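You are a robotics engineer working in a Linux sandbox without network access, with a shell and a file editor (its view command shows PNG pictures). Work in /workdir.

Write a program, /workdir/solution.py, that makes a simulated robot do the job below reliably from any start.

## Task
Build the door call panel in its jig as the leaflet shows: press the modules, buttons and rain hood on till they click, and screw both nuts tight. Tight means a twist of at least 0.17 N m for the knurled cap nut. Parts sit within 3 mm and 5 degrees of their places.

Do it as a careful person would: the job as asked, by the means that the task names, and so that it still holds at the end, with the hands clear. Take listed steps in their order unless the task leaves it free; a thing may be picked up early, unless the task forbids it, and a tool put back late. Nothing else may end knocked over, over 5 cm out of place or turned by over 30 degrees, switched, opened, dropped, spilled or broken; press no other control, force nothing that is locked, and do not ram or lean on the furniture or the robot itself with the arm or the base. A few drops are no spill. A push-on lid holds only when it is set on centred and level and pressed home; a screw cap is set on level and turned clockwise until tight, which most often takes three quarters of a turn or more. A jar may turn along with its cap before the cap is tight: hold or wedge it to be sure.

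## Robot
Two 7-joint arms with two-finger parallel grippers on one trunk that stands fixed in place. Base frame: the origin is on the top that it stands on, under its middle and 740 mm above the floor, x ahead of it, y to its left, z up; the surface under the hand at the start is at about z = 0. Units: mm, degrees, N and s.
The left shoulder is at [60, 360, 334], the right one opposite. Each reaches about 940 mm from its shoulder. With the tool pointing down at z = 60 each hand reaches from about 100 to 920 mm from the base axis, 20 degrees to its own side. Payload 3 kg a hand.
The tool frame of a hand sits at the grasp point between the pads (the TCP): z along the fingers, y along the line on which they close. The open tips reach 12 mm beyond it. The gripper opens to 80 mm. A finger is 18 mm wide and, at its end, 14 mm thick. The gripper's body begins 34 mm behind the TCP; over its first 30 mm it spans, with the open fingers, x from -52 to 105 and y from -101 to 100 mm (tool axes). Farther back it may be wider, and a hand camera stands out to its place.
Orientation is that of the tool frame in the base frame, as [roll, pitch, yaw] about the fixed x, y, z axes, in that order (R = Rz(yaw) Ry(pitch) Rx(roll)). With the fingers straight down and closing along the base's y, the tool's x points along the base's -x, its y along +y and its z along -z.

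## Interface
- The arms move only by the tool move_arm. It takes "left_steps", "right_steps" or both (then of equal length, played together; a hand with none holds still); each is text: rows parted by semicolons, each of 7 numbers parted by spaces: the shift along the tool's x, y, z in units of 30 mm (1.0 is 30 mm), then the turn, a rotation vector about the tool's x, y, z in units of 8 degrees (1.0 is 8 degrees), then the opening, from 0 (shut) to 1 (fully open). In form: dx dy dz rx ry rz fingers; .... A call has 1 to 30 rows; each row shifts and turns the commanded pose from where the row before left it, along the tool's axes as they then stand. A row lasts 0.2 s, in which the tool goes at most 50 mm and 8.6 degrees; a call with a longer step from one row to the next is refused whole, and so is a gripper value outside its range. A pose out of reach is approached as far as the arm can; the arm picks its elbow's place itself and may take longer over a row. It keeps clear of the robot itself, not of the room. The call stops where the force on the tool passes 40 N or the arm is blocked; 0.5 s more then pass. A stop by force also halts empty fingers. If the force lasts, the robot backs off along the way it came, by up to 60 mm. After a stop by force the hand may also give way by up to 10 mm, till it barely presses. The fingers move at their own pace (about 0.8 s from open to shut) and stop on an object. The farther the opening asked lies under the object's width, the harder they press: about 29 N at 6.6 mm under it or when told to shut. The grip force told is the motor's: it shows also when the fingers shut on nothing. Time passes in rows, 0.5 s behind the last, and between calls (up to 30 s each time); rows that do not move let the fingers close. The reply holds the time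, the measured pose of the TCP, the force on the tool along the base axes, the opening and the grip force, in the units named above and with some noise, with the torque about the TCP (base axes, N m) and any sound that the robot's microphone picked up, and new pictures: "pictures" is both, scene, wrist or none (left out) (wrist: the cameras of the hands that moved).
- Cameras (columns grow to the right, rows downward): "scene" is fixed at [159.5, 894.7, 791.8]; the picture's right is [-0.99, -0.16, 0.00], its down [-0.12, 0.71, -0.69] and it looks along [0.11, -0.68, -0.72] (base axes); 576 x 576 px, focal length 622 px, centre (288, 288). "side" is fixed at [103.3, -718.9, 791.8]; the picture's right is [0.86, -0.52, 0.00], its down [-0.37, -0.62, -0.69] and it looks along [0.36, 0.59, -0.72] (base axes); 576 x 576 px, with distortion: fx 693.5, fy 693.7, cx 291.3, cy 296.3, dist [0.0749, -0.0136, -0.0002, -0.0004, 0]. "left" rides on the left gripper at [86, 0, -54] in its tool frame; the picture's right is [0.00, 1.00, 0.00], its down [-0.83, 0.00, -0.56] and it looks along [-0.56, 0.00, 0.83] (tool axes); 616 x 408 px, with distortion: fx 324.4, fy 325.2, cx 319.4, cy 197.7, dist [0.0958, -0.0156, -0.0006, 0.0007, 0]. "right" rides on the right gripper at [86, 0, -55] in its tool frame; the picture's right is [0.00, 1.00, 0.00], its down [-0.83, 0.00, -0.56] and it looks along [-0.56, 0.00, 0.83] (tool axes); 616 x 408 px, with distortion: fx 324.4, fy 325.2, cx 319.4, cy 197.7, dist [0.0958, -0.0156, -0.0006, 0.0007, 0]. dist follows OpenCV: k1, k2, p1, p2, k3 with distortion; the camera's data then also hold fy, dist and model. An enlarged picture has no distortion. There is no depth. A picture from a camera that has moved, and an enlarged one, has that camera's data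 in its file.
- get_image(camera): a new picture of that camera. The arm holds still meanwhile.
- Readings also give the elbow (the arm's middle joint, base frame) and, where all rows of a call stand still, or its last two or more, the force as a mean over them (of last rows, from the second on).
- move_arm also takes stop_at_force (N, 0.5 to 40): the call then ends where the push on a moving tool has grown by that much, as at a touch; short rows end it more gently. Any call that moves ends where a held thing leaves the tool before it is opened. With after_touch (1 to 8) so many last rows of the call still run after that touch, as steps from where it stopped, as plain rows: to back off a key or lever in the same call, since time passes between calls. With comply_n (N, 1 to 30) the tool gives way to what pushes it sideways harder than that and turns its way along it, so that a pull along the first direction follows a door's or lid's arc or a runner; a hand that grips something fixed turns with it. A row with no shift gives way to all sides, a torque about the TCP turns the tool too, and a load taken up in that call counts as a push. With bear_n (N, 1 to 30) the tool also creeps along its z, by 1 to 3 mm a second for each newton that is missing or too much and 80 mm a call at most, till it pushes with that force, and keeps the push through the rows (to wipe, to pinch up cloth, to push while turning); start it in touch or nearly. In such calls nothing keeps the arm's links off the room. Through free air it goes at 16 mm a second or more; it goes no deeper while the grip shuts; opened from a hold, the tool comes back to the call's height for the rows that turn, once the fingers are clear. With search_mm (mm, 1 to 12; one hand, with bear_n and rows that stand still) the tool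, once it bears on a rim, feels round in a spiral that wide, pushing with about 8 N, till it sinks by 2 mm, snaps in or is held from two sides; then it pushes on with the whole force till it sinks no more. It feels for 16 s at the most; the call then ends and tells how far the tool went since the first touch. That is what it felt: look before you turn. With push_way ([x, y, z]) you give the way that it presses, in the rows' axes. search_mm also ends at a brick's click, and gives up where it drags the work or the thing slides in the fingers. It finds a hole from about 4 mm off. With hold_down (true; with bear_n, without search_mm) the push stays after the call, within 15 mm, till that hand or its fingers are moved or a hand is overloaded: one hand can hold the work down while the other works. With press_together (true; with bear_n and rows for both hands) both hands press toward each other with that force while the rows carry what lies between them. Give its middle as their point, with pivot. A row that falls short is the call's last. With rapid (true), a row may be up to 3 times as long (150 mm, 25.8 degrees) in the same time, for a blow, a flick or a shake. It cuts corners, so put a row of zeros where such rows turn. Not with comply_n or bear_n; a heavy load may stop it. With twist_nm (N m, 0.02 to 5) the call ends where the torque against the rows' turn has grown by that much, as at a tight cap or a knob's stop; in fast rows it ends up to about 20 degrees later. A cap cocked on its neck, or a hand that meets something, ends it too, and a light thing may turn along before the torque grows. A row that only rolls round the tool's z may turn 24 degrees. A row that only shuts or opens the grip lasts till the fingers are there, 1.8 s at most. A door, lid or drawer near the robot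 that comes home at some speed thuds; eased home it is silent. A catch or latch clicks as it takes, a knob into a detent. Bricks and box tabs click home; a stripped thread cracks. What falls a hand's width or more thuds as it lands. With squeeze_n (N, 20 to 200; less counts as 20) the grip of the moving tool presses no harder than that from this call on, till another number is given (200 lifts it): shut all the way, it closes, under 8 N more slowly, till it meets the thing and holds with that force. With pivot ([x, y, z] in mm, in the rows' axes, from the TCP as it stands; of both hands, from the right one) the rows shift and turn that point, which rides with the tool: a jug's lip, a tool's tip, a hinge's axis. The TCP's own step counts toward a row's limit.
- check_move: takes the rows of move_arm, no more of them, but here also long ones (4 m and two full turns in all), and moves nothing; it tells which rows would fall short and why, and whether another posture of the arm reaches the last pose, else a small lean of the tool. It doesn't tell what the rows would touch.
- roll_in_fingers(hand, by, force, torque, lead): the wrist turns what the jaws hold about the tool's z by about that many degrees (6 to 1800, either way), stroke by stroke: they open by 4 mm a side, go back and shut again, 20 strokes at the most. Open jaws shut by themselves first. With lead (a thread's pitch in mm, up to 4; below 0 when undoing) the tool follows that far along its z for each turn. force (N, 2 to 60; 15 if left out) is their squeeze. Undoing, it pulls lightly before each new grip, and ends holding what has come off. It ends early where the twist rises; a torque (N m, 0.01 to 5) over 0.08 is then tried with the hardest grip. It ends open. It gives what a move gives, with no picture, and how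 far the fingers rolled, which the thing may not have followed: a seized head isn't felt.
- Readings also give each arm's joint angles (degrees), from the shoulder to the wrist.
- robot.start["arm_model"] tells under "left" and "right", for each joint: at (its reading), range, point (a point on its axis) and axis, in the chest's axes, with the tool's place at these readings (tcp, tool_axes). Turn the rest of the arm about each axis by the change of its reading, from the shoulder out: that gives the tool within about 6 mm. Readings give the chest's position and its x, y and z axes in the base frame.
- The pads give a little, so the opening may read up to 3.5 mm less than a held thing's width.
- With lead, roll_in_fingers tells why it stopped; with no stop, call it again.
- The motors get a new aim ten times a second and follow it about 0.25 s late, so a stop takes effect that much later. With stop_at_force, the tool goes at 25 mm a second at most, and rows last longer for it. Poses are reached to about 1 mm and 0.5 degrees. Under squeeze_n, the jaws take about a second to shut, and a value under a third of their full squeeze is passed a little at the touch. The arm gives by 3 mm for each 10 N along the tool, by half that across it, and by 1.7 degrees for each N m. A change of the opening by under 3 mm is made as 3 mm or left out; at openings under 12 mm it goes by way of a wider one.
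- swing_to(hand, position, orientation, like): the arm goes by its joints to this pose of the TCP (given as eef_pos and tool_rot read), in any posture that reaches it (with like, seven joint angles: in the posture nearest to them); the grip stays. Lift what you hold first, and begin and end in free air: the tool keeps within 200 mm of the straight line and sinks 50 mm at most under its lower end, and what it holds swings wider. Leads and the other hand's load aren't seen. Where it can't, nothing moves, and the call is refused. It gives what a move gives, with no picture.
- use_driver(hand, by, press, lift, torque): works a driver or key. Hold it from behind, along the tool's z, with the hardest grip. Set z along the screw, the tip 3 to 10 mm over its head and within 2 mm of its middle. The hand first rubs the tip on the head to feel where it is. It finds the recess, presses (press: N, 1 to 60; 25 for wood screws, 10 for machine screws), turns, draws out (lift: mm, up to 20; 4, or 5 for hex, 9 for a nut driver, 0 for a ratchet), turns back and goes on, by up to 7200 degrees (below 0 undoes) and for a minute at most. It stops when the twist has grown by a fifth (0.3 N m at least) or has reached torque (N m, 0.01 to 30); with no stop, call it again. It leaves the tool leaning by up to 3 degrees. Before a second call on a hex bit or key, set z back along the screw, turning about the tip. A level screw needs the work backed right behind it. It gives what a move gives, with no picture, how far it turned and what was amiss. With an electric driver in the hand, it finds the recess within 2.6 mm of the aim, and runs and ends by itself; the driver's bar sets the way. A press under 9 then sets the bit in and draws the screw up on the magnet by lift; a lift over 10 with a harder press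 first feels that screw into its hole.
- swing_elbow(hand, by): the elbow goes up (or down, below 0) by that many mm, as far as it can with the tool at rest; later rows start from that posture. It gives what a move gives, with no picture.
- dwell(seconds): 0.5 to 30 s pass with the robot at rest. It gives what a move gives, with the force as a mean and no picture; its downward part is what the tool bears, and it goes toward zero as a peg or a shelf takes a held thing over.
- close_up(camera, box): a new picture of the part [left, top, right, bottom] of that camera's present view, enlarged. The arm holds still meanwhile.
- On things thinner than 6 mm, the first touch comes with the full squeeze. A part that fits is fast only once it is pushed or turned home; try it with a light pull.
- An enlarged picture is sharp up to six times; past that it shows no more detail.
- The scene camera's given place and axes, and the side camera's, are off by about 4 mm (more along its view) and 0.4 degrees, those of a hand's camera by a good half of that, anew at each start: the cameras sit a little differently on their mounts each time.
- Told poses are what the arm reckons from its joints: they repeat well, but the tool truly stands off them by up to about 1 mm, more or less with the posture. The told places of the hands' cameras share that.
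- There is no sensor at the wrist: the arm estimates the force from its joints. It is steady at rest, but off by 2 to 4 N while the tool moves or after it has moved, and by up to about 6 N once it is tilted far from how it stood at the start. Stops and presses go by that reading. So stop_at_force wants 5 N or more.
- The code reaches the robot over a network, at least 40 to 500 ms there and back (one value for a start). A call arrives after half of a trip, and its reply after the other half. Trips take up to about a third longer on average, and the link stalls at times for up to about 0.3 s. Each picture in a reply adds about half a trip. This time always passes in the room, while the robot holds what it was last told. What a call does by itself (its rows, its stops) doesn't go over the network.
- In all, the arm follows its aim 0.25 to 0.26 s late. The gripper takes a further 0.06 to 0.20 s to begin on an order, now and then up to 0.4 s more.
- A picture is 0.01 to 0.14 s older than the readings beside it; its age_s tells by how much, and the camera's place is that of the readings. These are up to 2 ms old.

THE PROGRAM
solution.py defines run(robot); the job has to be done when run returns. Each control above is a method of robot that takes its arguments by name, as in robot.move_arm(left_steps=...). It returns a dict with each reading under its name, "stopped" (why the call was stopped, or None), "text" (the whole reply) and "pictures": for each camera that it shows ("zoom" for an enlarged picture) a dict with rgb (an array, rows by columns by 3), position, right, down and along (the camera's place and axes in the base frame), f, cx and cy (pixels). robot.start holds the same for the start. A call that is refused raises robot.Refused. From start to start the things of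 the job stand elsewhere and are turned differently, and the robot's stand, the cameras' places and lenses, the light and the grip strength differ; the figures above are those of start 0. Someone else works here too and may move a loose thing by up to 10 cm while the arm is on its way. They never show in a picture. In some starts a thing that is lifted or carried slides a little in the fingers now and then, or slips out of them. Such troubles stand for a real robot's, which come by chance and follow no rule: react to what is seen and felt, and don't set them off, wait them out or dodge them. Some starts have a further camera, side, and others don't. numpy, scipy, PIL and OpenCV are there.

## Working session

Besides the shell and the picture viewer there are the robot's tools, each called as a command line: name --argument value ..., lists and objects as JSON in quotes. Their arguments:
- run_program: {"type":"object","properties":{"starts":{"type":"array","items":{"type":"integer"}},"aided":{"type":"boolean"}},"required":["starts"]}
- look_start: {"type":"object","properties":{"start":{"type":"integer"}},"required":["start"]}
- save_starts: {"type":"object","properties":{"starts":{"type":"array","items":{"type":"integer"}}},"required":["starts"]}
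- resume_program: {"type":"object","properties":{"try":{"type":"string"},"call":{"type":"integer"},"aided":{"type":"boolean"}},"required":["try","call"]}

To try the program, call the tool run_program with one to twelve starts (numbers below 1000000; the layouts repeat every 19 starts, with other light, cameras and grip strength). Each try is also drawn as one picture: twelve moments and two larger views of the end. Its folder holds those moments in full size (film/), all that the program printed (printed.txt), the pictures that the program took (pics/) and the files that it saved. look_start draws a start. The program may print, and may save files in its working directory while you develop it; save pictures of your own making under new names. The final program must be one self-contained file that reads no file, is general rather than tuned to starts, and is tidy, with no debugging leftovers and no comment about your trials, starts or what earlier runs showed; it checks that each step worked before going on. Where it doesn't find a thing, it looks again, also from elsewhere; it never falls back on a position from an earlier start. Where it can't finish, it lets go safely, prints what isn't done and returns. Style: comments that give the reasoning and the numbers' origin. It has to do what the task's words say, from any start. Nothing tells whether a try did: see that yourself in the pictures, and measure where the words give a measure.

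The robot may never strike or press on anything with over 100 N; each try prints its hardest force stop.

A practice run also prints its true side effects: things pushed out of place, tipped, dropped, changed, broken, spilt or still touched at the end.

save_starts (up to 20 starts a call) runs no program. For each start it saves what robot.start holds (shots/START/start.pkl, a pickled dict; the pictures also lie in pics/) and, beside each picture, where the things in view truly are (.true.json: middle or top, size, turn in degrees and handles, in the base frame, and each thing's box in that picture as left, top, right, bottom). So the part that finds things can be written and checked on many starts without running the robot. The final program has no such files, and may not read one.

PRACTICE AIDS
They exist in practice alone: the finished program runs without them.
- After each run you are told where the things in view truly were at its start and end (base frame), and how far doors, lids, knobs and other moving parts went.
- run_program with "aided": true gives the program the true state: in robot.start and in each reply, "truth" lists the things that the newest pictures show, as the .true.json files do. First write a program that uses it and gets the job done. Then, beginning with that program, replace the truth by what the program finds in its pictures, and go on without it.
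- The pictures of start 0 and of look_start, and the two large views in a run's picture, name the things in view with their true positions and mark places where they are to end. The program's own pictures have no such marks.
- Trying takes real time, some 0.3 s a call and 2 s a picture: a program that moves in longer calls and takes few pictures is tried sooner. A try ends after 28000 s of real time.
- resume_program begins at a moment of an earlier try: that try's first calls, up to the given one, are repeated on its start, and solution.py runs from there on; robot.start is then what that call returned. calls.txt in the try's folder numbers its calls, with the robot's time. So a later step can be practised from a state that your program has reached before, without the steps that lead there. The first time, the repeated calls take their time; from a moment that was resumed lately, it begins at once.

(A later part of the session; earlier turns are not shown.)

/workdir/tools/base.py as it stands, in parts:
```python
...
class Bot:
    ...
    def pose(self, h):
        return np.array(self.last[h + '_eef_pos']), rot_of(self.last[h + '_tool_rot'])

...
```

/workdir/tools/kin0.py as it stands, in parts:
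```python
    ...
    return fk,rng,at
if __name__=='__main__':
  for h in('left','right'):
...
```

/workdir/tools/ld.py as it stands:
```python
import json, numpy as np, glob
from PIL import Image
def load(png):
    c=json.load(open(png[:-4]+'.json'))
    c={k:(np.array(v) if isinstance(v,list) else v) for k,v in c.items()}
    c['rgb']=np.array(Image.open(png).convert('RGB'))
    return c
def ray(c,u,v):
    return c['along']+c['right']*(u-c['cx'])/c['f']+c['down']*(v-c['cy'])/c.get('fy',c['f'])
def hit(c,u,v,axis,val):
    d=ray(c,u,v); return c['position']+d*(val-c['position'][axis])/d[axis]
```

```bash
cd /workdir; mkdir -p src; cat > src/10_geometry.py <<'E'
import itertools
import math

import cv2
import numpy as np
from scipy import ndimage
from scipy.spatial import ConvexHull
from scipy.spatial.transform import Rotation


# ---------------------------------------------------------------------------------------------
# Poses: 4 x 4 matrices, in mm and degrees
# ---------------------------------------------------------------------------------------------

def shift(x=0.0, y=0.0, z=0.0):
    T = np.eye(4)
    T[:3, 3] = x, y, z
    return T


def turn(x=0.0, y=0.0, z=0.0):
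    """The turn by a rotation vector."""
    T = np.eye(4)
    T[:3, :3] = Rotation.from_rotvec([x, y, z], degrees=True).as_matrix()
    return T


def inverse(T):
    U = np.eye(4)
    U[:3, :3] = T[:3, :3].T
    U[:3, 3] = -T[:3, :3].T @ T[:3, 3]
    return U


def apply(T, points):
    return np.asarray(points, float) @ T[:3, :3].T + T[:3, 3]


def rotvec(T):
    return Rotation.from_matrix(T[:3, :3]).as_rotvec(degrees=True)


def nudge(T, step, centre=None):
    """T shifted by step[:3] and turned by step[3:] about a centre, both along the base axes."""
    centre = T[:3, 3] if centre is None else centre
    return shift(*(centre + step[:3])) @ turn(*step[3:]) @ shift(*-centre) @ T


def difference(A, B):
    """The nudge that takes pose A to pose B."""
    return np.r_[B[:3, 3] - A[:3, 3], rotvec(B @ inverse(A))]


def apart(A, B):
    """Distance and angle between two poses."""
    step = difference(A, B)
    return norm(step[:3]), norm(step[3:])


def norm(v):
    return float(np.linalg.norm(v))


def heading(v):
    return math.degrees(math.atan2(v[1], v[0]))


def on_table(x, y, yaw):
    return shift(x, y, 0) @ turn(z=yaw)
E
cat > src/20_shapes.py <<'E'


# ---------------------------------------------------------------------------------------------
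# Shapes of the things, measured in calibrated close-ups from several sides. x runs along the
# panel from its orange end, z = 0 is each thing's underside.
# ---------------------------------------------------------------------------------------------

def rectangle(x0, x1, y0, y1, z):
    return [(x0, y0, z), (x1, y0, z), (x1, y1, z), (x0, y1, z)]


def circle(x, y, r, z, n=20):
    return [(x + r * math.cos(a), y + r * math.sin(a), z) for a in np.arange(n) * 2 * math.pi / n]


class Shape:
    """Coloured convex solids, and the lines that show on them as edges in a picture."""

    def __init__(self):
        self.solids, self.lines = [], []

    def solid(self, colour, corners):
        self.solids.append((colour, np.array(corners, float)))

    def line(self, *points):
        self.lines += [np.array(pair, float) for pair in zip(points, points[1:])]

    def loop(self, points):
        self.line(*points, points[0])

    def box(self, colour, x0, x1, y0, y1, z0, z1, chamfer=0.0, edges='top sides'):
        """A box with its top edges chamfered; `edges` names those that show well."""
        (x0, x1), (y0, y1), c = sorted((x0, x1)), sorted((y0, y1)), chamfer
        foot, rim = rectangle(x0, x1, y0, y1, z0), rectangle(x0, x1, y0, y1, z1 - c)
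        top = rectangle(x0 + c, x1 - c, y0 + c, y1 - c, z1)
        self.solid(colour, foot + rim + top)
        if 'top' in edges:
            self.loop(rim)
            if c:
                self.loop(top)
        if 'foot' in edges:
            self.loop(foot)
        if 'sides' in edges:
            for pair in zip(foot, rim):
                self.line(*pair)

    def peg(self, colour, x, y, r, z0, z1):
        self.solid(colour, circle(x, y, r, z0, 12) + circle(x, y, r, z1, 12))

    def finish(self, spacing):
        """Sample the lines and the faces, and keep each solid as its planes for ray casting."""
        points, tangents, owners = [], [], []
        for i, (a, b) in enumerate(self.lines):
            n = max(1, round(norm(b - a) / spacing))
            points += list(a + np.outer((np.arange(n) + 0.5) / n, b - a))
            tangents += [(b - a) / norm(b - a)] * n
            owners += [i] * n
        self.points, self.tangents, self.owners = map(np.array, (points, tangents, owners))
        self.planes = [np.unique(ConvexHull(c).equations.round(6), axis=0) for _, c in self.solids]
        self.corners = np.vstack([c for _, c in self.solids])
        self.low, self.high = self.corners.min(0), self.corners.max(0)
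        self.middle = (self.low + self.high) / 2
        return self

    def hides(self, eye, points):
        """Which points a solid covers, seen from the eye (both in the shape's own frame)."""
        hidden = np.zeros(len(points), bool)
        for planes in self.planes:
            # The solids are shrunk a little, so that none hides its own edges.
            height = planes[:, :3] @ eye + planes[:, 3] + 0.08
            rate = (points - eye) @ planes[:, :3].T
            t = -height / np.where(np.abs(rate) < 1e-9, 1e-9, rate)
            enter = np.where(rate < -1e-9, t, 0).max(1)
            hidden |= enter < np.where(rate >= -1e-9, t, 1).min(1).clip(max=1)
        return hidden


# Per module: its place along the panel, its length, its colour, and the length of its header.
MODULES = {
    'camera': (-98.5, 30, 'black', 12),
    'speaker': (-60.5, 36, 'grey', 16),
    'red': (-8.5, 18, 'red', 20),
    'yellow': (13.5, 18, 'yellow', 20),
    'green': (35.5, 18, 'green', 20),
    'blue': (57.5, 18, 'blue', 20),
    'reader': (92.5, 40, 'white', 22),
}
STUD_X = 130.0
BLOCK_X = -29.5


def jig_shape():
    s = Shape()
    s.box('cream', -170, 170, -42, 42, 0, 8, edges='')
    for a in (-1, 1):
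        s.line((-168, 42 * a, 8), (168, 42 * a, 8))
        s.line((170 * a, -40, 8), (170 * a, 40, 8))
        s.box('cream' if a > 0 else 'orange', 142.5 * a, 151 * a, -18, 18, 8, 13, edges='')
        if a < 0:
            s.loop(rectangle(-142.5, -151, -18, 18, 8))
            s.loop(rectangle(-145.5, -151, -18, 18, 16))
        for b in (-1, 1):
            s.box('cream', 80 * a, 115 * a, 24.5 * b, 33 * b, 8, 13, edges='')
            s.loop(rectangle(80 * a, 115 * a, 27.5 * b, 33 * b, 16))
            s.loop(circle(161 * a, 33 * b, 4.3, 8.6, 8))
    s.loop(circle(84.5, 0, 3.4, 12, 12))
    return s.finish(2.0)


def backplate_shape():
    s = Shape()
    s.box('metal', -142, 142, -24, 24, 0, 2.5, edges='')
    for a in (-1, 1):
        s.box('metal' if a > 0 else 'orange', 121.5 * a, 142 * a, -24, 24, 2.5, 14, edges='top')
        s.box('metal', -121.5, 121.5, 21 * a, 24 * a, 2.5, 12.5, edges='')
        s.box('metal', 118 * a, 121.5 * a, -21, 21, 2.5, 12.5, edges='')
        s.line((-121.5, 24 * a, 14), (121.5, 24 * a, 14))
        s.line((-118, 17 * a, 8), (118, 17 * a, 8))
        s.peg('metal', STUD_X * a, 0, 3, 14, 42)
        s.loop(circle(STUD_X * a, 0, 2, 43, 8))
    s.loop(rectangle(-119.5, 119.5, -22.5, 22.5, 14))
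    s.loop(rectangle(-118, 118, -21, 21, 12.5))
    s.loop(circle(84.5, 0, 6, 2.5))
    s.loop(rectangle(BLOCK_X - 3, BLOCK_X + 3, 18, 21, 13))
    return s.finish(2.0)


def board_shape():
    s = Shape()
    s.box('green', -117.5, 117.5, -20.5, 20.5, 0, 2, edges='')
    s.line((BLOCK_X + 4, 17, 2), (BLOCK_X + 4, 20.5, 2), (117.5, 20.5, 2), (117.5, -20.5, 2),
           (-117.5, -20.5, 2), (-117.5, 20.5, 2), (BLOCK_X - 4, 20.5, 2), (BLOCK_X - 4, 17, 2))
    s.box('orange', BLOCK_X - 6, BLOCK_X + 6, -15, 15, 2, 17, 0.8, 'top foot sides')
    for x, _, colour, length in MODULES.values():
        s.box(colour, x - 3.5, x + 3.5, -length / 2, length / 2, 2, 7, 1.5, 'top foot')
    return s.finish(2.0)


def fascia_shape():
    s = Shape()
    bars = [-118]
    for x, length, _, _ in MODULES.values():
        s.loop(rectangle(x - length / 2 - 1, x + length / 2 + 1, -16, 16, 20))
        bars += [x - length / 2 - 1, x + length / 2 + 1]
    for x0, x1 in zip(bars[::2], bars[1::2] + [118]):
        s.box('metal', x0, x1, -16, 16, 17, 20, edges='')
    for a in (-1, 1):
        s.box('metal', -142, 142, 21.5 * a, 24 * a, 0, 17, edges='')
        s.box('metal', -118, 118, 16 * a, 24 * a, 17, 20, edges='')
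        s.box('metal', 118 * a, 142 * a, -24, 24, 0, 20, edges='top')
        s.line((-118, 24 * a, 20), (118, 24 * a, 20))
        s.loop(circle(STUD_X * a, 0, 3.6, 20, 16))
    return s.finish(2.0)


def module_shape(name):
    _, length, colour, _ = MODULES[name]
    s, a = Shape(), length / 2
    s.box('black', -a, a, -15, 15, 0, 6, edges='top foot sides')
    s.box('green', -a, a, -15, 15, 6, 7.6, edges='top')
    s.box(colour, -a, a, -15, 15, 7.6, 25, 1.5)
    if name == 'camera':
        for r in (9.2, 11.5):
            s.loop(circle(0, 0, r, 25.5, 24))
    elif name == 'speaker':
        for i in range(-3, 4):
            half = 10.5 - abs(i)
            s.loop(rectangle(4.2 * i - 0.9, 4.2 * i + 0.9, -half, half, 25))
    elif name == 'reader':
        for r in (3, 4, 6.5, 7.5, 10.2, 11.2):
            s.loop(circle(0, 0, r, 25, 24))
    else:
        s.loop(circle(0, 0, 6.2, 25.3))
        for b in (-1, 1):
            s.loop(rectangle(-5.5, 5.5, 9.5 * b, 11.3 * b, 25))
    return s.finish(1.2)


def nut_shape():
    s = Shape()
    s.solid('brass', circle(0, 0, 11.5, 0) + circle(0, 0, 11.5, 11.5) + circle(0, 0, 10, 13))
    for r, z in ((11.6, 0), (11.6, 11.5), (10, 13)):
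        s.loop(circle(0, 0, r, z, 30))
    return s.finish(1.2)


def hood_shape():
    s = Shape()
    s.box('black', -27.5, -24.5, -27.5, 27.5, 0, 33, edges='')
    s.line((-24.5, -24.5, 33), (-24.5, 24.5, 33))
    for z in (0, 33):
        s.line((-27.5, -27.5, z), (-27.5, 27.5, z))
    for a in (-1, 1):
        profile = [(-27.5, 0), (27.5, 0), (27.5, 18), (2.5, 33), (-27.5, 33)]
        s.solid('black', [(x, y * a, z) for x, z in profile for y in (24.5, 27.5)])
        s.loop([(x, 27.5 * a, z) for x, z in profile])
        s.line(*[(max(x, -24.5), 24.5 * a, z) for x, z in profile])
        s.box('black', -24.5, 25.5, 20.5 * a, 24.5 * a, 8, 11, edges='')
        s.line((-24.5, 20.5 * a, 8), (25.5, 20.5 * a, 8))
        s.line((-24.5, 20.5 * a, 11), (25.5, 20.5 * a, 11))
        for z in (0, 18):
            s.line((27.5, 24.5 * a, z), (27.5, 27.5 * a, z))
    return s.finish(1.5)


SHAPES = {'jig': jig_shape(), 'backplate': backplate_shape(), 'board': board_shape(),
          'fascia': fascia_shape(), 'nut': nut_shape(), 'hood': hood_shape(),
          **{name: module_shape(name) for name in MODULES}}
E
cat > src/30_fit.py <<'E'


# ---------------------------------------------------------------------------------------------
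# Fitting a shape's edges to pictures
# ---------------------------------------------------------------------------------------------

class View:
    """An undistorted picture with its camera's pose (x right, y down, z along the view)."""

    def __init__(self, picture, mount=np.eye(4), blockers=()):
        self.rgb = np.asarray(picture['rgb'])
        self.f = picture['f']
        self.centre = np.array([picture['cx'], picture['cy']]) - 0.5    # pixel middles at integers
        told = shift(*picture['position'])
        axes = np.column_stack([picture[k] for k in ('right', 'down', 'along')])
        told[:3, :3] = Rotation.from_matrix(axes).as_matrix()
        self.told, self.pose = told, told @ mount
        self.blockers = list(blockers)      # (shape, pose) of what may stand in the way
        # The logarithm makes an edge as strong in the shade as in the light; the offset keeps
        # the grain in black areas from counting.
        self.log = cv2.GaussianBlur(np.log(self.rgb.astype(np.float32) + 25), (0, 0), 0.9)

    @property
    def eye(self):
        return self.pose[:3, 3]

    def project(self, points):
        p = apply(inverse(self.pose), points)
        return self.f * p[..., :2] / np.maximum(p[..., 2:], 1.0) + self.centre

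    def inside(self, uv, margin=0):
        rows, cols = self.rgb.shape[:2]
        return ((uv >= margin) & (uv <= np.array([cols, rows]) - 1 - margin)).all(-1)

    def blocked(self, points):
        hidden = np.zeros(len(points), bool)
        for shape, T in self.blockers:
            back = inverse(T)
            hidden |= shape.hides(apply(back, self.eye), apply(back, points))
        return hidden

    def visible(self, shape, T):
        """Indices of the shape's edge points that this view shows."""
        points = apply(T, shape.points)
        index = np.flatnonzero(self.inside(self.project(points), 4))
        index = index[~shape.hides(apply(inverse(T), self.eye), shape.points[index])]
        return index[~self.blocked(points[index])]


def sample(image, uv):
    """Bilinear samples of an image at an n x m x 2 array of pixel places."""
    uv = uv.astype(np.float32)
    return cv2.remap(image, uv[..., 0], uv[..., 1], cv2.INTER_LINEAR,
                     borderMode=cv2.BORDER_REPLICATE)


def match_edges(view, points, tangents, spread):
    """Look across each model edge for edges in the picture, within about 2.5 spreads (mm).

    Gives per point the direction in space that moves it across its edge, how far the picture's
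    edge lies that way (mm), and a weight from 0 (nothing there) to 1.
    """
    uv = view.project(points)
    along = view.project(points + 0.1 * tangents) - uv
    scale = view.f / np.maximum((points - view.eye) @ view.pose[:3, 2], 1.0)     # px per mm
    length = np.linalg.norm(along, axis=1) + 1e-9
    along /= length[:, None]
    across = along[:, ::-1] * [-1, 1]
    sigma = np.maximum(spread * scale, 0.9)[:, None]
    reach = int(min(2.5 * sigma.max(), 80)) + 2
    steps = np.arange(-reach, reach + 1.0)
    grid = uv[:, None] + across[:, None] * steps[None, :, None]
    side = 1.5 * along[:, None]
    before, here, after = (sample(view.log, grid + k * side) for k in (-1, 0, 1))
    profile = (before + here + after) / 3
    slope = np.linalg.norm(profile[:, 2:] - profile[:, :-2], axis=2) / 2
    # An edge that crosses the model's at a wide angle belongs to something else.
    lengthwise = np.linalg.norm(after - before, axis=2)[:, 2:-2] / 3
    left, peak, right = slope[:, :-2], slope[:, 1:-1], slope[:, 2:]
    is_peak = (peak > left) & (peak >= right) & (lengthwise < 0.7 * peak)
    place = steps[2:-2] + 0.5 * (left - right) / np.minimum(left - 2 * peak + right, -1e-9)
    place = np.where(is_peak, place, 0)
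    # Grain gives slopes up to about 0.015 per pixel, real edges 0.04 and more.
    strength = is_peak * peak ** 3 / (peak ** 3 + 0.03 ** 3)
    belief = strength * np.exp(-0.5 * (place / sigma) ** 2)
    total = belief.sum(1)
    offset = (belief * place).sum(1) / (total + 1e-9)
    weight = total / (total + 0.15) * (length > 0.02 * scale)
    slant = (across * (uv - view.centre)).sum(1, keepdims=True) / view.f
    direction = np.hstack([across, -slant]) @ view.pose[:3, :3].T
    return direction, offset / scale, weight, belief.max(1)


def edge_equations(view, shape, T, index, spread, centre):
    """Least-squares rows for a nudge of T about the centre: Jacobian, offsets, weights, support."""
    points = apply(T, shape.points[index])
    direction, offset, weight, support = match_edges(
        view, points, shape.tangents[index] @ T[:3, :3].T, spread)
    jacobian = np.hstack([direction, np.cross(points - centre, direction) * math.pi / 180])
    return jacobian, offset, weight, support


def fit_pose(shape, guess, views, freedom, spreads=(2.0, 1.2, 0.7, 0.4, 0.25, 0.15)):
    """Pull a guessed pose onto the pictures' edges, narrowing the search step by step.

    freedom: how far the pose may be off the guess, along and about the base axes.
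    Gives the pose and the share of the visible edge points that lie on a picture's edge.
    """
    T, prior = guess, np.diag(1 / np.square(freedom))
    home = apply(guess, shape.middle)
    support = [np.zeros(1)]
    for spread in spreads:
        shown = [(v, v.visible(shape, T)) for v in views]
        shown = [(v, index) for v, index in shown if len(index) >= 8]
        if not shown:
            return guess, 0.0
        for _ in range(3):
            centre = apply(T, shape.middle)
            A, b = prior.copy(), prior @ np.r_[home - centre, rotvec(guess @ inverse(T))]
            support = []
            for view, index in shown:
                J, offset, weight, seen = edge_equations(view, shape, T, index, spread, centre)
                # Neighbouring points share their errors, so each counts for less than one.
                weight = weight / (0.3 + 2 * spread) ** 2
                A += J.T @ (J * weight[:, None])
                b += J.T @ (weight * offset)
                support.append(seen)
            T = nudge(T, np.linalg.solve(A, b), centre)
    return T, float(np.concatenate(support).mean())
E
cat > tools/dev.py <<'E'
import sys, glob, json, os
sys.path.insert(0,'/workdir/tools')
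from ld import load
for _f in sorted(glob.glob('/workdir/src/*.py')):
    exec(compile(open(_f).read(),_f,'exec'),globals())
from PIL import Image
def overlay(view, items, scale=1):
    im=cv2.resize(view.rgb,None,fx=scale,fy=scale,interpolation=cv2.INTER_CUBIC)
    for shape,T in items:
        idx=view.visible(shape,T)
        for u,v in (view.project(apply(T,shape.points[idx]))+.5)*scale-.5:
            cv2.circle(im,(int(u*16),int(v*16)),14,(255,0,255),-1,cv2.LINE_AA,4)
    return im
def sheet(ims,out,cols,scale=1.0):
    ims=[cv2.resize(i,None,fx=scale,fy=scale,interpolation=cv2.INTER_AREA) for i in ims]
    w=max(i.shape[1] for i in ims); h=max(i.shape[0] for i in ims); rows=(len(ims)+cols-1)//cols
    M=np.zeros((h*rows,w*cols,3),np.uint8)
    for k,i in enumerate(ims): M[(k//cols)*h:(k//cols)*h+i.shape[0],(k%cols)*w:(k%cols)*w+i.shape[1]]=i
    Image.fromarray(M).save(out)
def fmt(T): return str(np.r_[T[:3,3],rotvec(T)].round(2).tolist())
def ypr(T): return str(np.r_[T[:3,3],Rotation.from_matrix(T[:3,:3]).as_euler('xyz',degrees=True)].round(2).tolist())
E
cat > tools/bundle.py <<'E'
from dev import *
import scipy.sparse as sp, scipy.sparse.linalg as sla
def bundle(pics, objs, spreads=(3,2.5,2,1.5,1.2,1,.7,.5,.4,.3,.25,.2), free_lines=1.0, mount=np.eye(4), vs=(.4,.04), report=0.12):
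    """objs: list of [name, T, list of view indices or None]"""
    views=[View(p,mount) for p in pics]
    names=sorted({o[0] for o in objs})
    offs={n:np.zeros((len(SHAPES[n].lines),3)) for n in names}
    base={n:SHAPES[n].points.copy() for n in names}
    vd=np.zeros((len(views),6)); m=np.zeros(6)
    mount0=mount
    lo={}; n=6+6*len(views)+6*len(objs)
    for nm in names: lo[nm]=n; n+=3*len(offs[nm])
    for it,spread in enumerate(np.repeat(spreads,2)):
        fl=free_lines if spread<=1.2 else 0.01
        rows=[];rhs=[]; stats={nm:np.zeros((len(offs[nm]),3)) for nm in names}
        for vi,v in enumerate(views):
            v.pose=nudge(v.told@mount,vd[vi]); Rc=v.pose[:3,:3]
            for oi,(nm,T,which) in enumerate(objs):
                if which is not None and vi not in which: continue
                s=SHAPES[nm]; s.points=base[nm]; idx=v.visible(s,T); s.points=base[nm]+offs[nm][s.owners]
                if len(idx)<10: continue
                J,off,w,sup=edge_equations(v,s,T,idx,spread,T[:3,3])
                P=apply(T,s.points[idx]); g=J[:,:3]; c=np.cross(P-v.eye,g)*math.pi/180
                D=np.hstack([-g@Rc,-c@Rc,-g,-c,J,g@T[:3,:3]]); sw=np.sqrt(w)/(0.1+spread)
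                cols=np.hstack([np.tile(np.r_[0:6,6+6*vi:12+6*vi,6+6*len(views)+6*oi+np.arange(6)],(len(idx),1)),lo[nm]+3*s.owners[idx][:,None]+np.arange(3)])
                rows.append(sp.csr_matrix(((D*sw[:,None]).ravel(),(np.repeat(np.arange(len(idx)),21),cols.ravel())),shape=(len(idx),n))); rhs.append(off*sw)
                np.add.at(stats[nm],s.owners[idx],np.c_[np.ones(len(idx)),sup,w])
        sig=np.r_[[3,3,3,.4,.4,.4],np.tile([vs[0]]*3+[vs[1]]*3,len(views)),np.tile([50,50,1.0,.05,.05,50],len(objs)),np.full(n-6-6*len(views)-6*len(objs),fl)]
        cur=np.r_[mount[:3,3],rotvec(mount),vd.ravel(),np.concatenate([[0,0,T[2,3]-Z0[i] ,0,0,0] for i,(_,T,_) in enumerate(objs)]) if it else np.zeros(6*len(objs)),np.concatenate([offs[nm].ravel() for nm in names])]
        if it==0: Z0=[o[1][2,3] for o in objs]
        A=sp.vstack(rows+[sp.diags(1/sig)]).tocsr(); b=np.r_[np.concatenate(rhs),-cur/sig]
        x=sla.spsolve((A.T@A).tocsc(),A.T@b)
        mount=mount@shift(*x[:3])@turn(*x[3:6]); vd+=x[6:6+6*len(views)].reshape(-1,6)
        for oi,o in enumerate(objs): o[1]=nudge(o[1],x[6+6*len(views)+6*oi:][:6])
        for nm in names: offs[nm]+=x[lo[nm]:lo[nm]+offs[nm].size].reshape(-1,3)
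    print('mount',fmt(mount),'view dev rms',vd.std(0).round(2))
    for o in objs: print(o[0],ypr(o[1]))
    for nm in names:
        s=SHAPES[nm]; s.points=base[nm]; print('==',nm,'support',(stats[nm][:,1].sum()/stats[nm][:,0].sum()).round(2))
        short=[]
        for i,(a,b) in enumerate(s.lines):
            st=stats[nm][i]
            if norm(b-a)<3.7: short.append(i); continue
            if st[0]>0 and (norm(offs[nm][i])>report or st[1]/st[0]<.4): print(' ',' '.join('%g'%x for x in a.round(1)),'>',' '.join('%g'%x for x in b.round(1)),':',' '.join('%.1f'%x if abs(x)>.1 else '.' for x in offs[nm][i]),'s%.1f'%(st[1]/st[0]))
    return views,mount,offs,stats
E
cat > tools/b1.py <<'E'
from bundle import *
Z=sorted(glob.glob('runs/005_start4/pics/*zoom.png')); Y=sorted(glob.glob('runs/006_start4/pics/*zoom.png'))
pics=[load(p) for p in Z[:8]+Y[:30]]
objs=[['jig',on_table(255,250,-90),list(range(3,6))+list(range(26,33))],['backplate',on_table(356,270,-88),list(range(0,3))+list(range(8,17))],['fascia',on_table(435,274,-88),list(range(0,3))+list(range(17,26))],['board',on_table(169,540,-116),[6,7]+list(range(33,38))]]
views,mount,offs,stats=bundle(pics,objs,report=float(sys.argv[1]))
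np.save('view/mountL.npy',mount)
sheet([overlay(views[i],[(SHAPES[o[0]],o[1]) for o in objs if i in o[2]]) for i in (9,15,17,20,27,29,31,33,34)],'view/a.png',3)
E
time python3 tools/b1.py 0.25
```

```text
mount [-0.72, 1.12, 2.67, -0.22, -0.03, -0.21] view dev rms [0.17 0.21 0.21 0.01 0.01 0.01]
jig [255.52, 249.79, 0.9, -0.05, 0.07, -90.01]
backplate [355.9, 269.28, 0.71, 0.04, -0.05, -88.03]
fascia [434.79, 273.58, -1.02, -0.04, 0.04, -88.11]
board [168.9, 539.72, 0.17, 0.04, 0.03, -115.9]
== backplate support 0.84
  -142 -24 14 > -121.5 -24 14 : . -0.3 0.4 s1.0
  -121.5 -24 14 > -121.5 24 14 : -0.1 . 0.7 s1.0
  -142 24 14 > -142 -24 14 : -0.5 . 0.5 s0.8
  -121.5 -24 14 > 121.5 -24 14 : . 1.7 0.6 s0.9
  -118 -17 8 > 118 -17 8 : . -0.1 0.4 s0.9
  121.5 -24 14 > 142 -24 14 : . 0.4 -0.5 s1.0
  142 -24 14 > 142 24 14 : -0.3 . 0.1 s0.9
  142 24 14 > 121.5 24 14 : . -0.4 0.3 s0.9
  121.5 24 14 > 121.5 -24 14 : -0.7 . 0.8 s0.9
  -121.5 24 14 > 121.5 24 14 : . 0.2 0.5 s0.9
  -118 17 8 > 118 17 8 : . 0.1 0.4 s0.6
  -119.5 -22.5 14 > 119.5 -22.5 14 : . 0.2 0.6 s0.9
  119.5 -22.5 14 > 119.5 22.5 14 : 1.3 . 0.8 s0.9
  119.5 22.5 14 > -119.5 22.5 14 : . -0.3 0.7 s0.9
  -119.5 22.5 14 > -119.5 -22.5 14 : -0.4 . 0.3 s0.6
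  -118 -21 12.5 > 118 -21 12.5 : . 0.6 . s0.6
  118 -21 12.5 > 118 21 12.5 : 1.1 . -1.1 s0.9
  118 21 12.5 > -118 21 12.5 : . 1.6 -0.4 s0.7
  -118 21 12.5 > -118 -21 12.5 : -1.7 . -1.0 s0.9
  -32.5 18 13 > -26.5 18 13 : . -0.7 0.3 s0.6
  -26.5 21 13 > -32.5 21 13 : . 1.4 -0.6 s0.7
== board support 0.9
  -25.5 20.5 2 > 117.5 20.5 2 : . 0.2 -2.0 s1.0
  117.5 -20.5 2 > -117.5 -20.5 2 : . . -0.6 s1.0
  -117.5 -20.5 2 > -117.5 20.5 2 : -0.3 . -0.2 s1.0
  -117.5 20.5 2 > -33.5 20.5 2 : . 0.2 -2.0 s0.9
  -35.5 -15 16.2 > -23.5 -15 16.2 : . 0.8 0.3 s0.9
  -23.5 -15 16.2 > -23.5 15 16.2 : . . 0.3 s0.8
  -23.5 15 16.2 > -35.5 15 16.2 : . -1.0 0.4 s0.9
  -35.5 15 16.2 > -35.5 -15 16.2 : -0.1 . 0.4 s0.8
  -24.3 -14.2 17 > -24.3 14.2 17 : 0.8 . -0.4 s0.9
  -24.3 14.2 17 > -34.7 14.2 17 : . -0.2 -0.4 s0.9
  -34.7 14.2 17 > -34.7 -14.2 17 : -0.9 . -0.4 s0.9
  -35.5 -15 2 > -23.5 -15 2 : . 0.8 . s1.0
  -23.5 15 2 > -35.5 15 2 : . 0.7 -0.6 s0.8
  -35.5 -15 2 > -35.5 -15 16.2 : . 1.1 . s0.7
  -23.5 -15 2 > -23.5 -15 16.2 : -0.2 1.0 . s0.7
  -23.5 15 2 > -23.5 15 16.2 : -0.2 -1.0 . s0.8
  -35.5 15 2 > -35.5 15 16.2 : 0.7 -0.7 . s0.8
  -102 -6 5.5 > -95 -6 5.5 : . -0.2 0.2 s0.8
  -95 -6 5.5 > -95 6 5.5 : . . 0.6 s0.9
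  -95 6 5.5 > -102 6 5.5 : . . 0.3 s0.9
  -102 6 5.5 > -102 -6 5.5 : -0.1 . 0.4 s0.9
  -100.5 -4.5 7 > -96.5 -4.5 7 : . 0.8 0.4 s0.6
  -96.5 -4.5 7 > -96.5 4.5 7 : -0.2 . 0.4 s0.7
  -96.5 4.5 7 > -100.5 4.5 7 : . . 0.3 s1.0
  -100.5 4.5 7 > -100.5 -4.5 7 : . . 0.9 s0.9
  -102 -6 2 > -95 -6 2 : . 0.1 0.4 s0.9
  -95 -6 2 > -95 6 2 : -0.4 . -0.7 s0.8
  -95 6 2 > -102 6 2 : . . -0.3 s1.0
  -64 -8 5.5 > -57 -8 5.5 : . -0.4 0.2 s0.8
  -57 -8 5.5 > -57 8 5.5 : . . 0.3 s1.0
  -57 8 5.5 > -64 8 5.5 : . . 0.4 s1.0
  -64 8 5.5 > -64 -8 5.5 : -0.3 . 0.2 s0.9
  -62.5 -6.5 7 > -58.5 -6.5 7 : . 0.8 1.3 s0.5
  -58.5 -6.5 7 > -58.5 6.5 7 : . . 0.3 s0.9
  -58.5 6.5 7 > -62.5 6.5 7 : . . 0.4 s1.0
  -62.5 6.5 7 > -62.5 -6.5 7 : -0.1 . 0.7 s0.9
  -57 -8 2 > -57 8 2 : . . -0.6 s0.9
  -57 8 2 > -64 8 2 : . 0.1 -0.3 s0.7
  -12 -10 5.5 > -5 -10 5.5 : . -0.5 . s0.8
  -5 -10 5.5 > -5 10 5.5 : 0.1 . 0.3 s0.9
  -5 10 5.5 > -12 10 5.5 : . . 0.4 s1.0
  -10.5 -8.5 7 > -6.5 -8.5 7 : . 0.7 1.1 s0.6
  -6.5 8.5 7 > -10.5 8.5 7 : . . 0.4 s1.0
  -10.5 8.5 7 > -10.5 -8.5 7 : . . 0.3 s1.0
  -5 -10 2 > -5 10 2 : 0.2 . -0.3 s0.7
  -5 10 2 > -12 10 2 : . 0.2 -0.2 s0.9
  -12 10 2 > -12 -10 2 : . . -0.8 s0.9
  10 -10 5.5 > 17 -10 5.5 : . -0.6 . s1.0
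  17 -10 5.5 > 17 10 5.5 : 0.2 . 0.2 s0.9
  17 10 5.5 > 10 10 5.5 : . . 0.4 s1.0
  11.5 -8.5 7 > 15.5 -8.5 7 : . 1.0 -0.1 s0.8
  15.5 -8.5 7 > 15.5 8.5 7 : 1.7 . -1.2 s0.9
  15.5 8.5 7 > 11.5 8.5 7 : . . 0.4 s1.0
  11.5 8.5 7 > 11.5 -8.5 7 : . . 0.3 s1.0
  17 10 2 > 10 10 2 : . 0.2 -0.2 s1.0
  10 10 2 > 10 -10 2 : . . -0.3 s0.8
  32 -10 5.5 > 39 -10 5.5 : . -0.2 0.4 s1.0
  39 -10 5.5 > 39 10 5.5 : 0.1 . 0.3 s0.9
  39 10 5.5 > 32 10 5.5 : . . 0.3 s1.0
  32 10 5.5 > 32 -10 5.5 : . . -0.8 s0.9
  33.5 -8.5 7 > 37.5 -8.5 7 : . -1.6 -0.9 s0.9
  37.5 -8.5 7 > 37.5 8.5 7 : . . -0.5 s0.8
  37.5 8.5 7 > 33.5 8.5 7 : . . 0.4 s1.0
  33.5 8.5 7 > 33.5 -8.5 7 : . . 0.5 s0.9
  32 -10 2 > 39 -10 2 : . 0.3 . s0.7
  32 10 2 > 32 -10 2 : 0.1 . 1.2 s0.9
  54 -10 5.5 > 61 -10 5.5 : . -0.4 0.2 s1.0
  61 -10 5.5 > 61 10 5.5 : 0.1 . 0.5 s0.9
  61 10 5.5 > 54 10 5.5 : . . 0.4 s1.0
  55.5 -8.5 7 > 59.5 -8.5 7 : . -1.8 -1.1 s0.9
  59.5 -8.5 7 > 59.5 8.5 7 : 0.2 . -0.4 s0.7
  59.5 8.5 7 > 55.5 8.5 7 : . . 0.4 s1.0
  55.5 8.5 7 > 55.5 -8.5 7 : -1.6 . -0.5 s0.8
  54 10 2 > 54 -10 2 : . . -0.3 s1.0
== fascia support 0.92
  -114.5 -16 20 > -82.5 -16 20 : . 0.3 -0.1 s1.0
  -82.5 -16 20 > -82.5 16 20 : . . -0.4 s1.0
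  -82.5 16 20 > -114.5 16 20 : . -0.3 . s1.0
  -114.5 16 20 > -114.5 -16 20 : 0.4 . -0.4 s0.9
  -79.5 -16 20 > -41.5 -16 20 : . 0.3 -0.2 s1.0
  -41.5 -16 20 > -41.5 16 20 : . . -0.4 s0.9
  -41.5 16 20 > -79.5 16 20 : . -0.4 0.2 s1.0
  -79.5 16 20 > -79.5 -16 20 : 0.3 . -0.2 s0.9
  -18.5 -16 20 > 1.5 -16 20 : . 0.3 . s1.0
  1.5 16 20 > -18.5 16 20 : . -0.4 0.1 s1.0
  -18.5 16 20 > -18.5 -16 20 : 0.6 . -0.4 s0.9
  3.5 -16 20 > 23.5 -16 20 : . 0.3 . s1.0
  23.5 16 20 > 3.5 16 20 : . -0.4 0.2 s1.0
  3.5 16 20 > 3.5 -16 20 : 0.6 . -0.3 s0.8
  45.5 16 20 > 25.5 16 20 : . -0.4 0.1 s1.0
  25.5 16 20 > 25.5 -16 20 : 0.6 . . s0.9
  67.5 -16 20 > 67.5 16 20 : 0.2 . 0.2 s0.9
  67.5 16 20 > 47.5 16 20 : . -0.4 0.1 s1.0
  47.5 16 20 > 47.5 -16 20 : 0.5 . 0.2 s0.9
  113.5 16 20 > 71.5 16 20 : . -0.4 . s1.0
  71.5 16 20 > 71.5 -16 20 : 0.5 . 0.1 s0.8
  -142 -24 20 > -118 -24 20 : . . -0.2 s0.9
  -118 -24 20 > -118 24 20 : . . -0.3 s0.7
  -142 24 20 > -142 -24 20 : -0.3 . -0.2 s1.0
  -118 -24 20 > 118 -24 20 : . 0.2 -2.3 s0.9
  142 -24 20 > 142 24 20 : -0.1 . 0.3 s0.9
  142 24 20 > 118 24 20 : . -0.2 0.2 s0.9
  118 24 20 > 118 -24 20 : -0.5 . 0.5 s0.8
== jig support 0.9
  -168 -42 8 > 168 -42 8 : . . -1.0 s0.9
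  -170 -40 8 > -170 40 8 : -0.5 . -1.1 s1.0
  -142.5 -18 8 > -151 -18 8 : . 0.5 . s1.0
  -151 -18 8 > -151 18 8 : 0.3 . 0.2 s1.0
  -151 18 8 > -142.5 18 8 : . -0.3 -0.3 s0.7
  -142.5 18 8 > -142.5 -18 8 : -0.6 . 0.2 s1.0
  -151 -18 16 > -151 18 16 : 0.5 . 0.9 s1.0
  -151 18 16 > -145.5 18 16 : . 0.3 0.2 s0.9
  -145.5 18 16 > -145.5 -18 16 : -0.4 . 0.5 s0.9
  -80 -27.5 16 > -115 -27.5 16 : . . 0.4 s1.0
  -115 -27.5 16 > -115 -33 16 : -0.3 . 0.4 s0.6
  -115 -33 16 > -80 -33 16 : . 0.5 0.4 s0.8
  -80 -33 16 > -80 -27.5 16 : -0.2 . 0.4 s0.7
  -80 27.5 16 > -115 27.5 16 : . -2.6 -2.5 s0.8
  -115 27.5 16 > -115 33 16 : -0.3 . 0.3 s0.7
  -115 33 16 > -80 33 16 : . -0.1 0.2 s1.0
  -80 33 16 > -80 27.5 16 : -0.2 . 0.3 s0.8
  -168 42 8 > 168 42 8 : . 0.3 -1.4 s1.0
  170 -40 8 > 170 40 8 : 0.5 . -0.8 s1.0
  80 -27.5 16 > 115 -27.5 16 : . . 0.4 s1.0
  115 -27.5 16 > 115 -33 16 : 0.2 . 0.3 s0.7
  115 -33 16 > 80 -33 16 : . 0.5 0.5 s0.8
  80 -33 16 > 80 -27.5 16 : 0.2 . 0.4 s0.7
  80 27.5 16 > 115 27.5 16 : . 0.3 1.0 s0.2
  115 27.5 16 > 115 33 16 : 0.3 . 0.4 s0.8
  115 33 16 > 80 33 16 : . . 0.4 s0.9
  80 33 16 > 80 27.5 16 : 0.2 . 0.3 s0.7
real	0m6.192s
user	0m5.937s
sys	0m0.336s
```

```bash
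cd /workdir; cat > tools/sweep.py <<'E'
from bundle import *
import io, contextlib
def sweep(views, T, axis, rng, ar, zr, step=0.05):
    A,Zz=np.meshgrid(np.arange(*ar,step),np.arange(*zr,step)[::-1]); acc=np.zeros(A.shape); cnt=np.zeros(A.shape)
    for v in views:
        gx=cv2.Sobel(v.log,cv2.CV_32F,1,0)/8; gy=cv2.Sobel(v.log,cv2.CV_32F,0,1)/8
        g=np.sqrt((gx**2+gy**2).sum(2)); g=np.maximum(g-cv2.GaussianBlur(g,(0,0),2.0),0); g=g/(g+0.012)
        a=np.zeros(A.shape); c=np.zeros(A.shape)
        for s in np.linspace(*rng,12):
            P=np.stack([np.full(A.shape,s),A,Zz] if axis==0 else [A,np.full(A.shape,s),Zz],-1)
            uv=v.project(apply(T,P)); ok=v.inside(uv,2); a+=sample(g,uv)*ok; c+=ok
        acc+=a/np.maximum(c,1); cnt+=c>0
    im=acc/np.maximum(cnt,3); im=(np.clip(im/im.max(),0,1)**1.5*255).astype(np.uint8); im=np.dstack([im]*3)
    for x in range(math.ceil(ar[0]),math.ceil(ar[1])):
        for z in range(math.ceil(zr[0]),math.ceil(zr[1])):
            cv2.circle(im,(int((x-ar[0])/step),int((zr[1]-z)/step)),1,(255,80,0) if (x%5 or z%5) else (0,255,0),-1)
        if x%2==0: cv2.putText(im,str(abs(x)),(int((x-ar[0])/step)-10,12),0,.38,(255,255,0))
    for z in range(math.ceil(zr[0]),math.ceil(zr[1]),2): cv2.putText(im,str(z),(0,int((zr[1]-z)/step)+4),0,.4,(0,255,255))
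    return im
if __name__=='__main__':
    Z=sorted(glob.glob('runs/005_start4/pics/*zoom.png')); Y=sorted(glob.glob('runs/006_start4/pics/*zoom.png'))
    pics=[load(p) for p in Z[:8]+Y[:30]]
    objs=[['jig',on_table(255,250,-90),list(range(3,6))+list(range(26,33))],['backplate',on_table(356,270,-88),list(range(0,3))+list(range(8,17))],['fascia',on_table(435,274,-88),list(range(0,3))+list(range(17,26))],['board',on_table(169,540,-116),[6,7]+list(range(33,38))]]
    with contextlib.redirect_stdout(io.StringIO()): views,mount,offs,stats=bundle(pics,objs)
    def S(k,*a):
        T=objs[k][1].copy(); T[2,3]=0
        return sweep([views[i] for i in objs[k][2]],T,*a)
    zr=(-2,21)
    sheet([S(1,0,(-110,110),(13,28),zr),S(1,0,(-110,110),(-28,-13),zr),S(1,1,(5,16),(112,127),zr),S(1,1,(5,16),(-127,-112),zr),S(2,0,(-100,100),(13,28),zr),S(2,0,(-100,100),(-28,-13),zr),
     S(0,0,(84,111),(22,37),zr),S(0,0,(-70,70),(35,50),zr),S(0,1,(-15,15),(-155,-140),zr),S(0,1,(-25,25),(160,175),zr),S(3,0,(-100,50),(12,27),zr),S(3,1,(-4,4),(-16,-1),zr)],'view/a.png',6)
E
python3 tools/sweep.py
```

```text
(no output)
```

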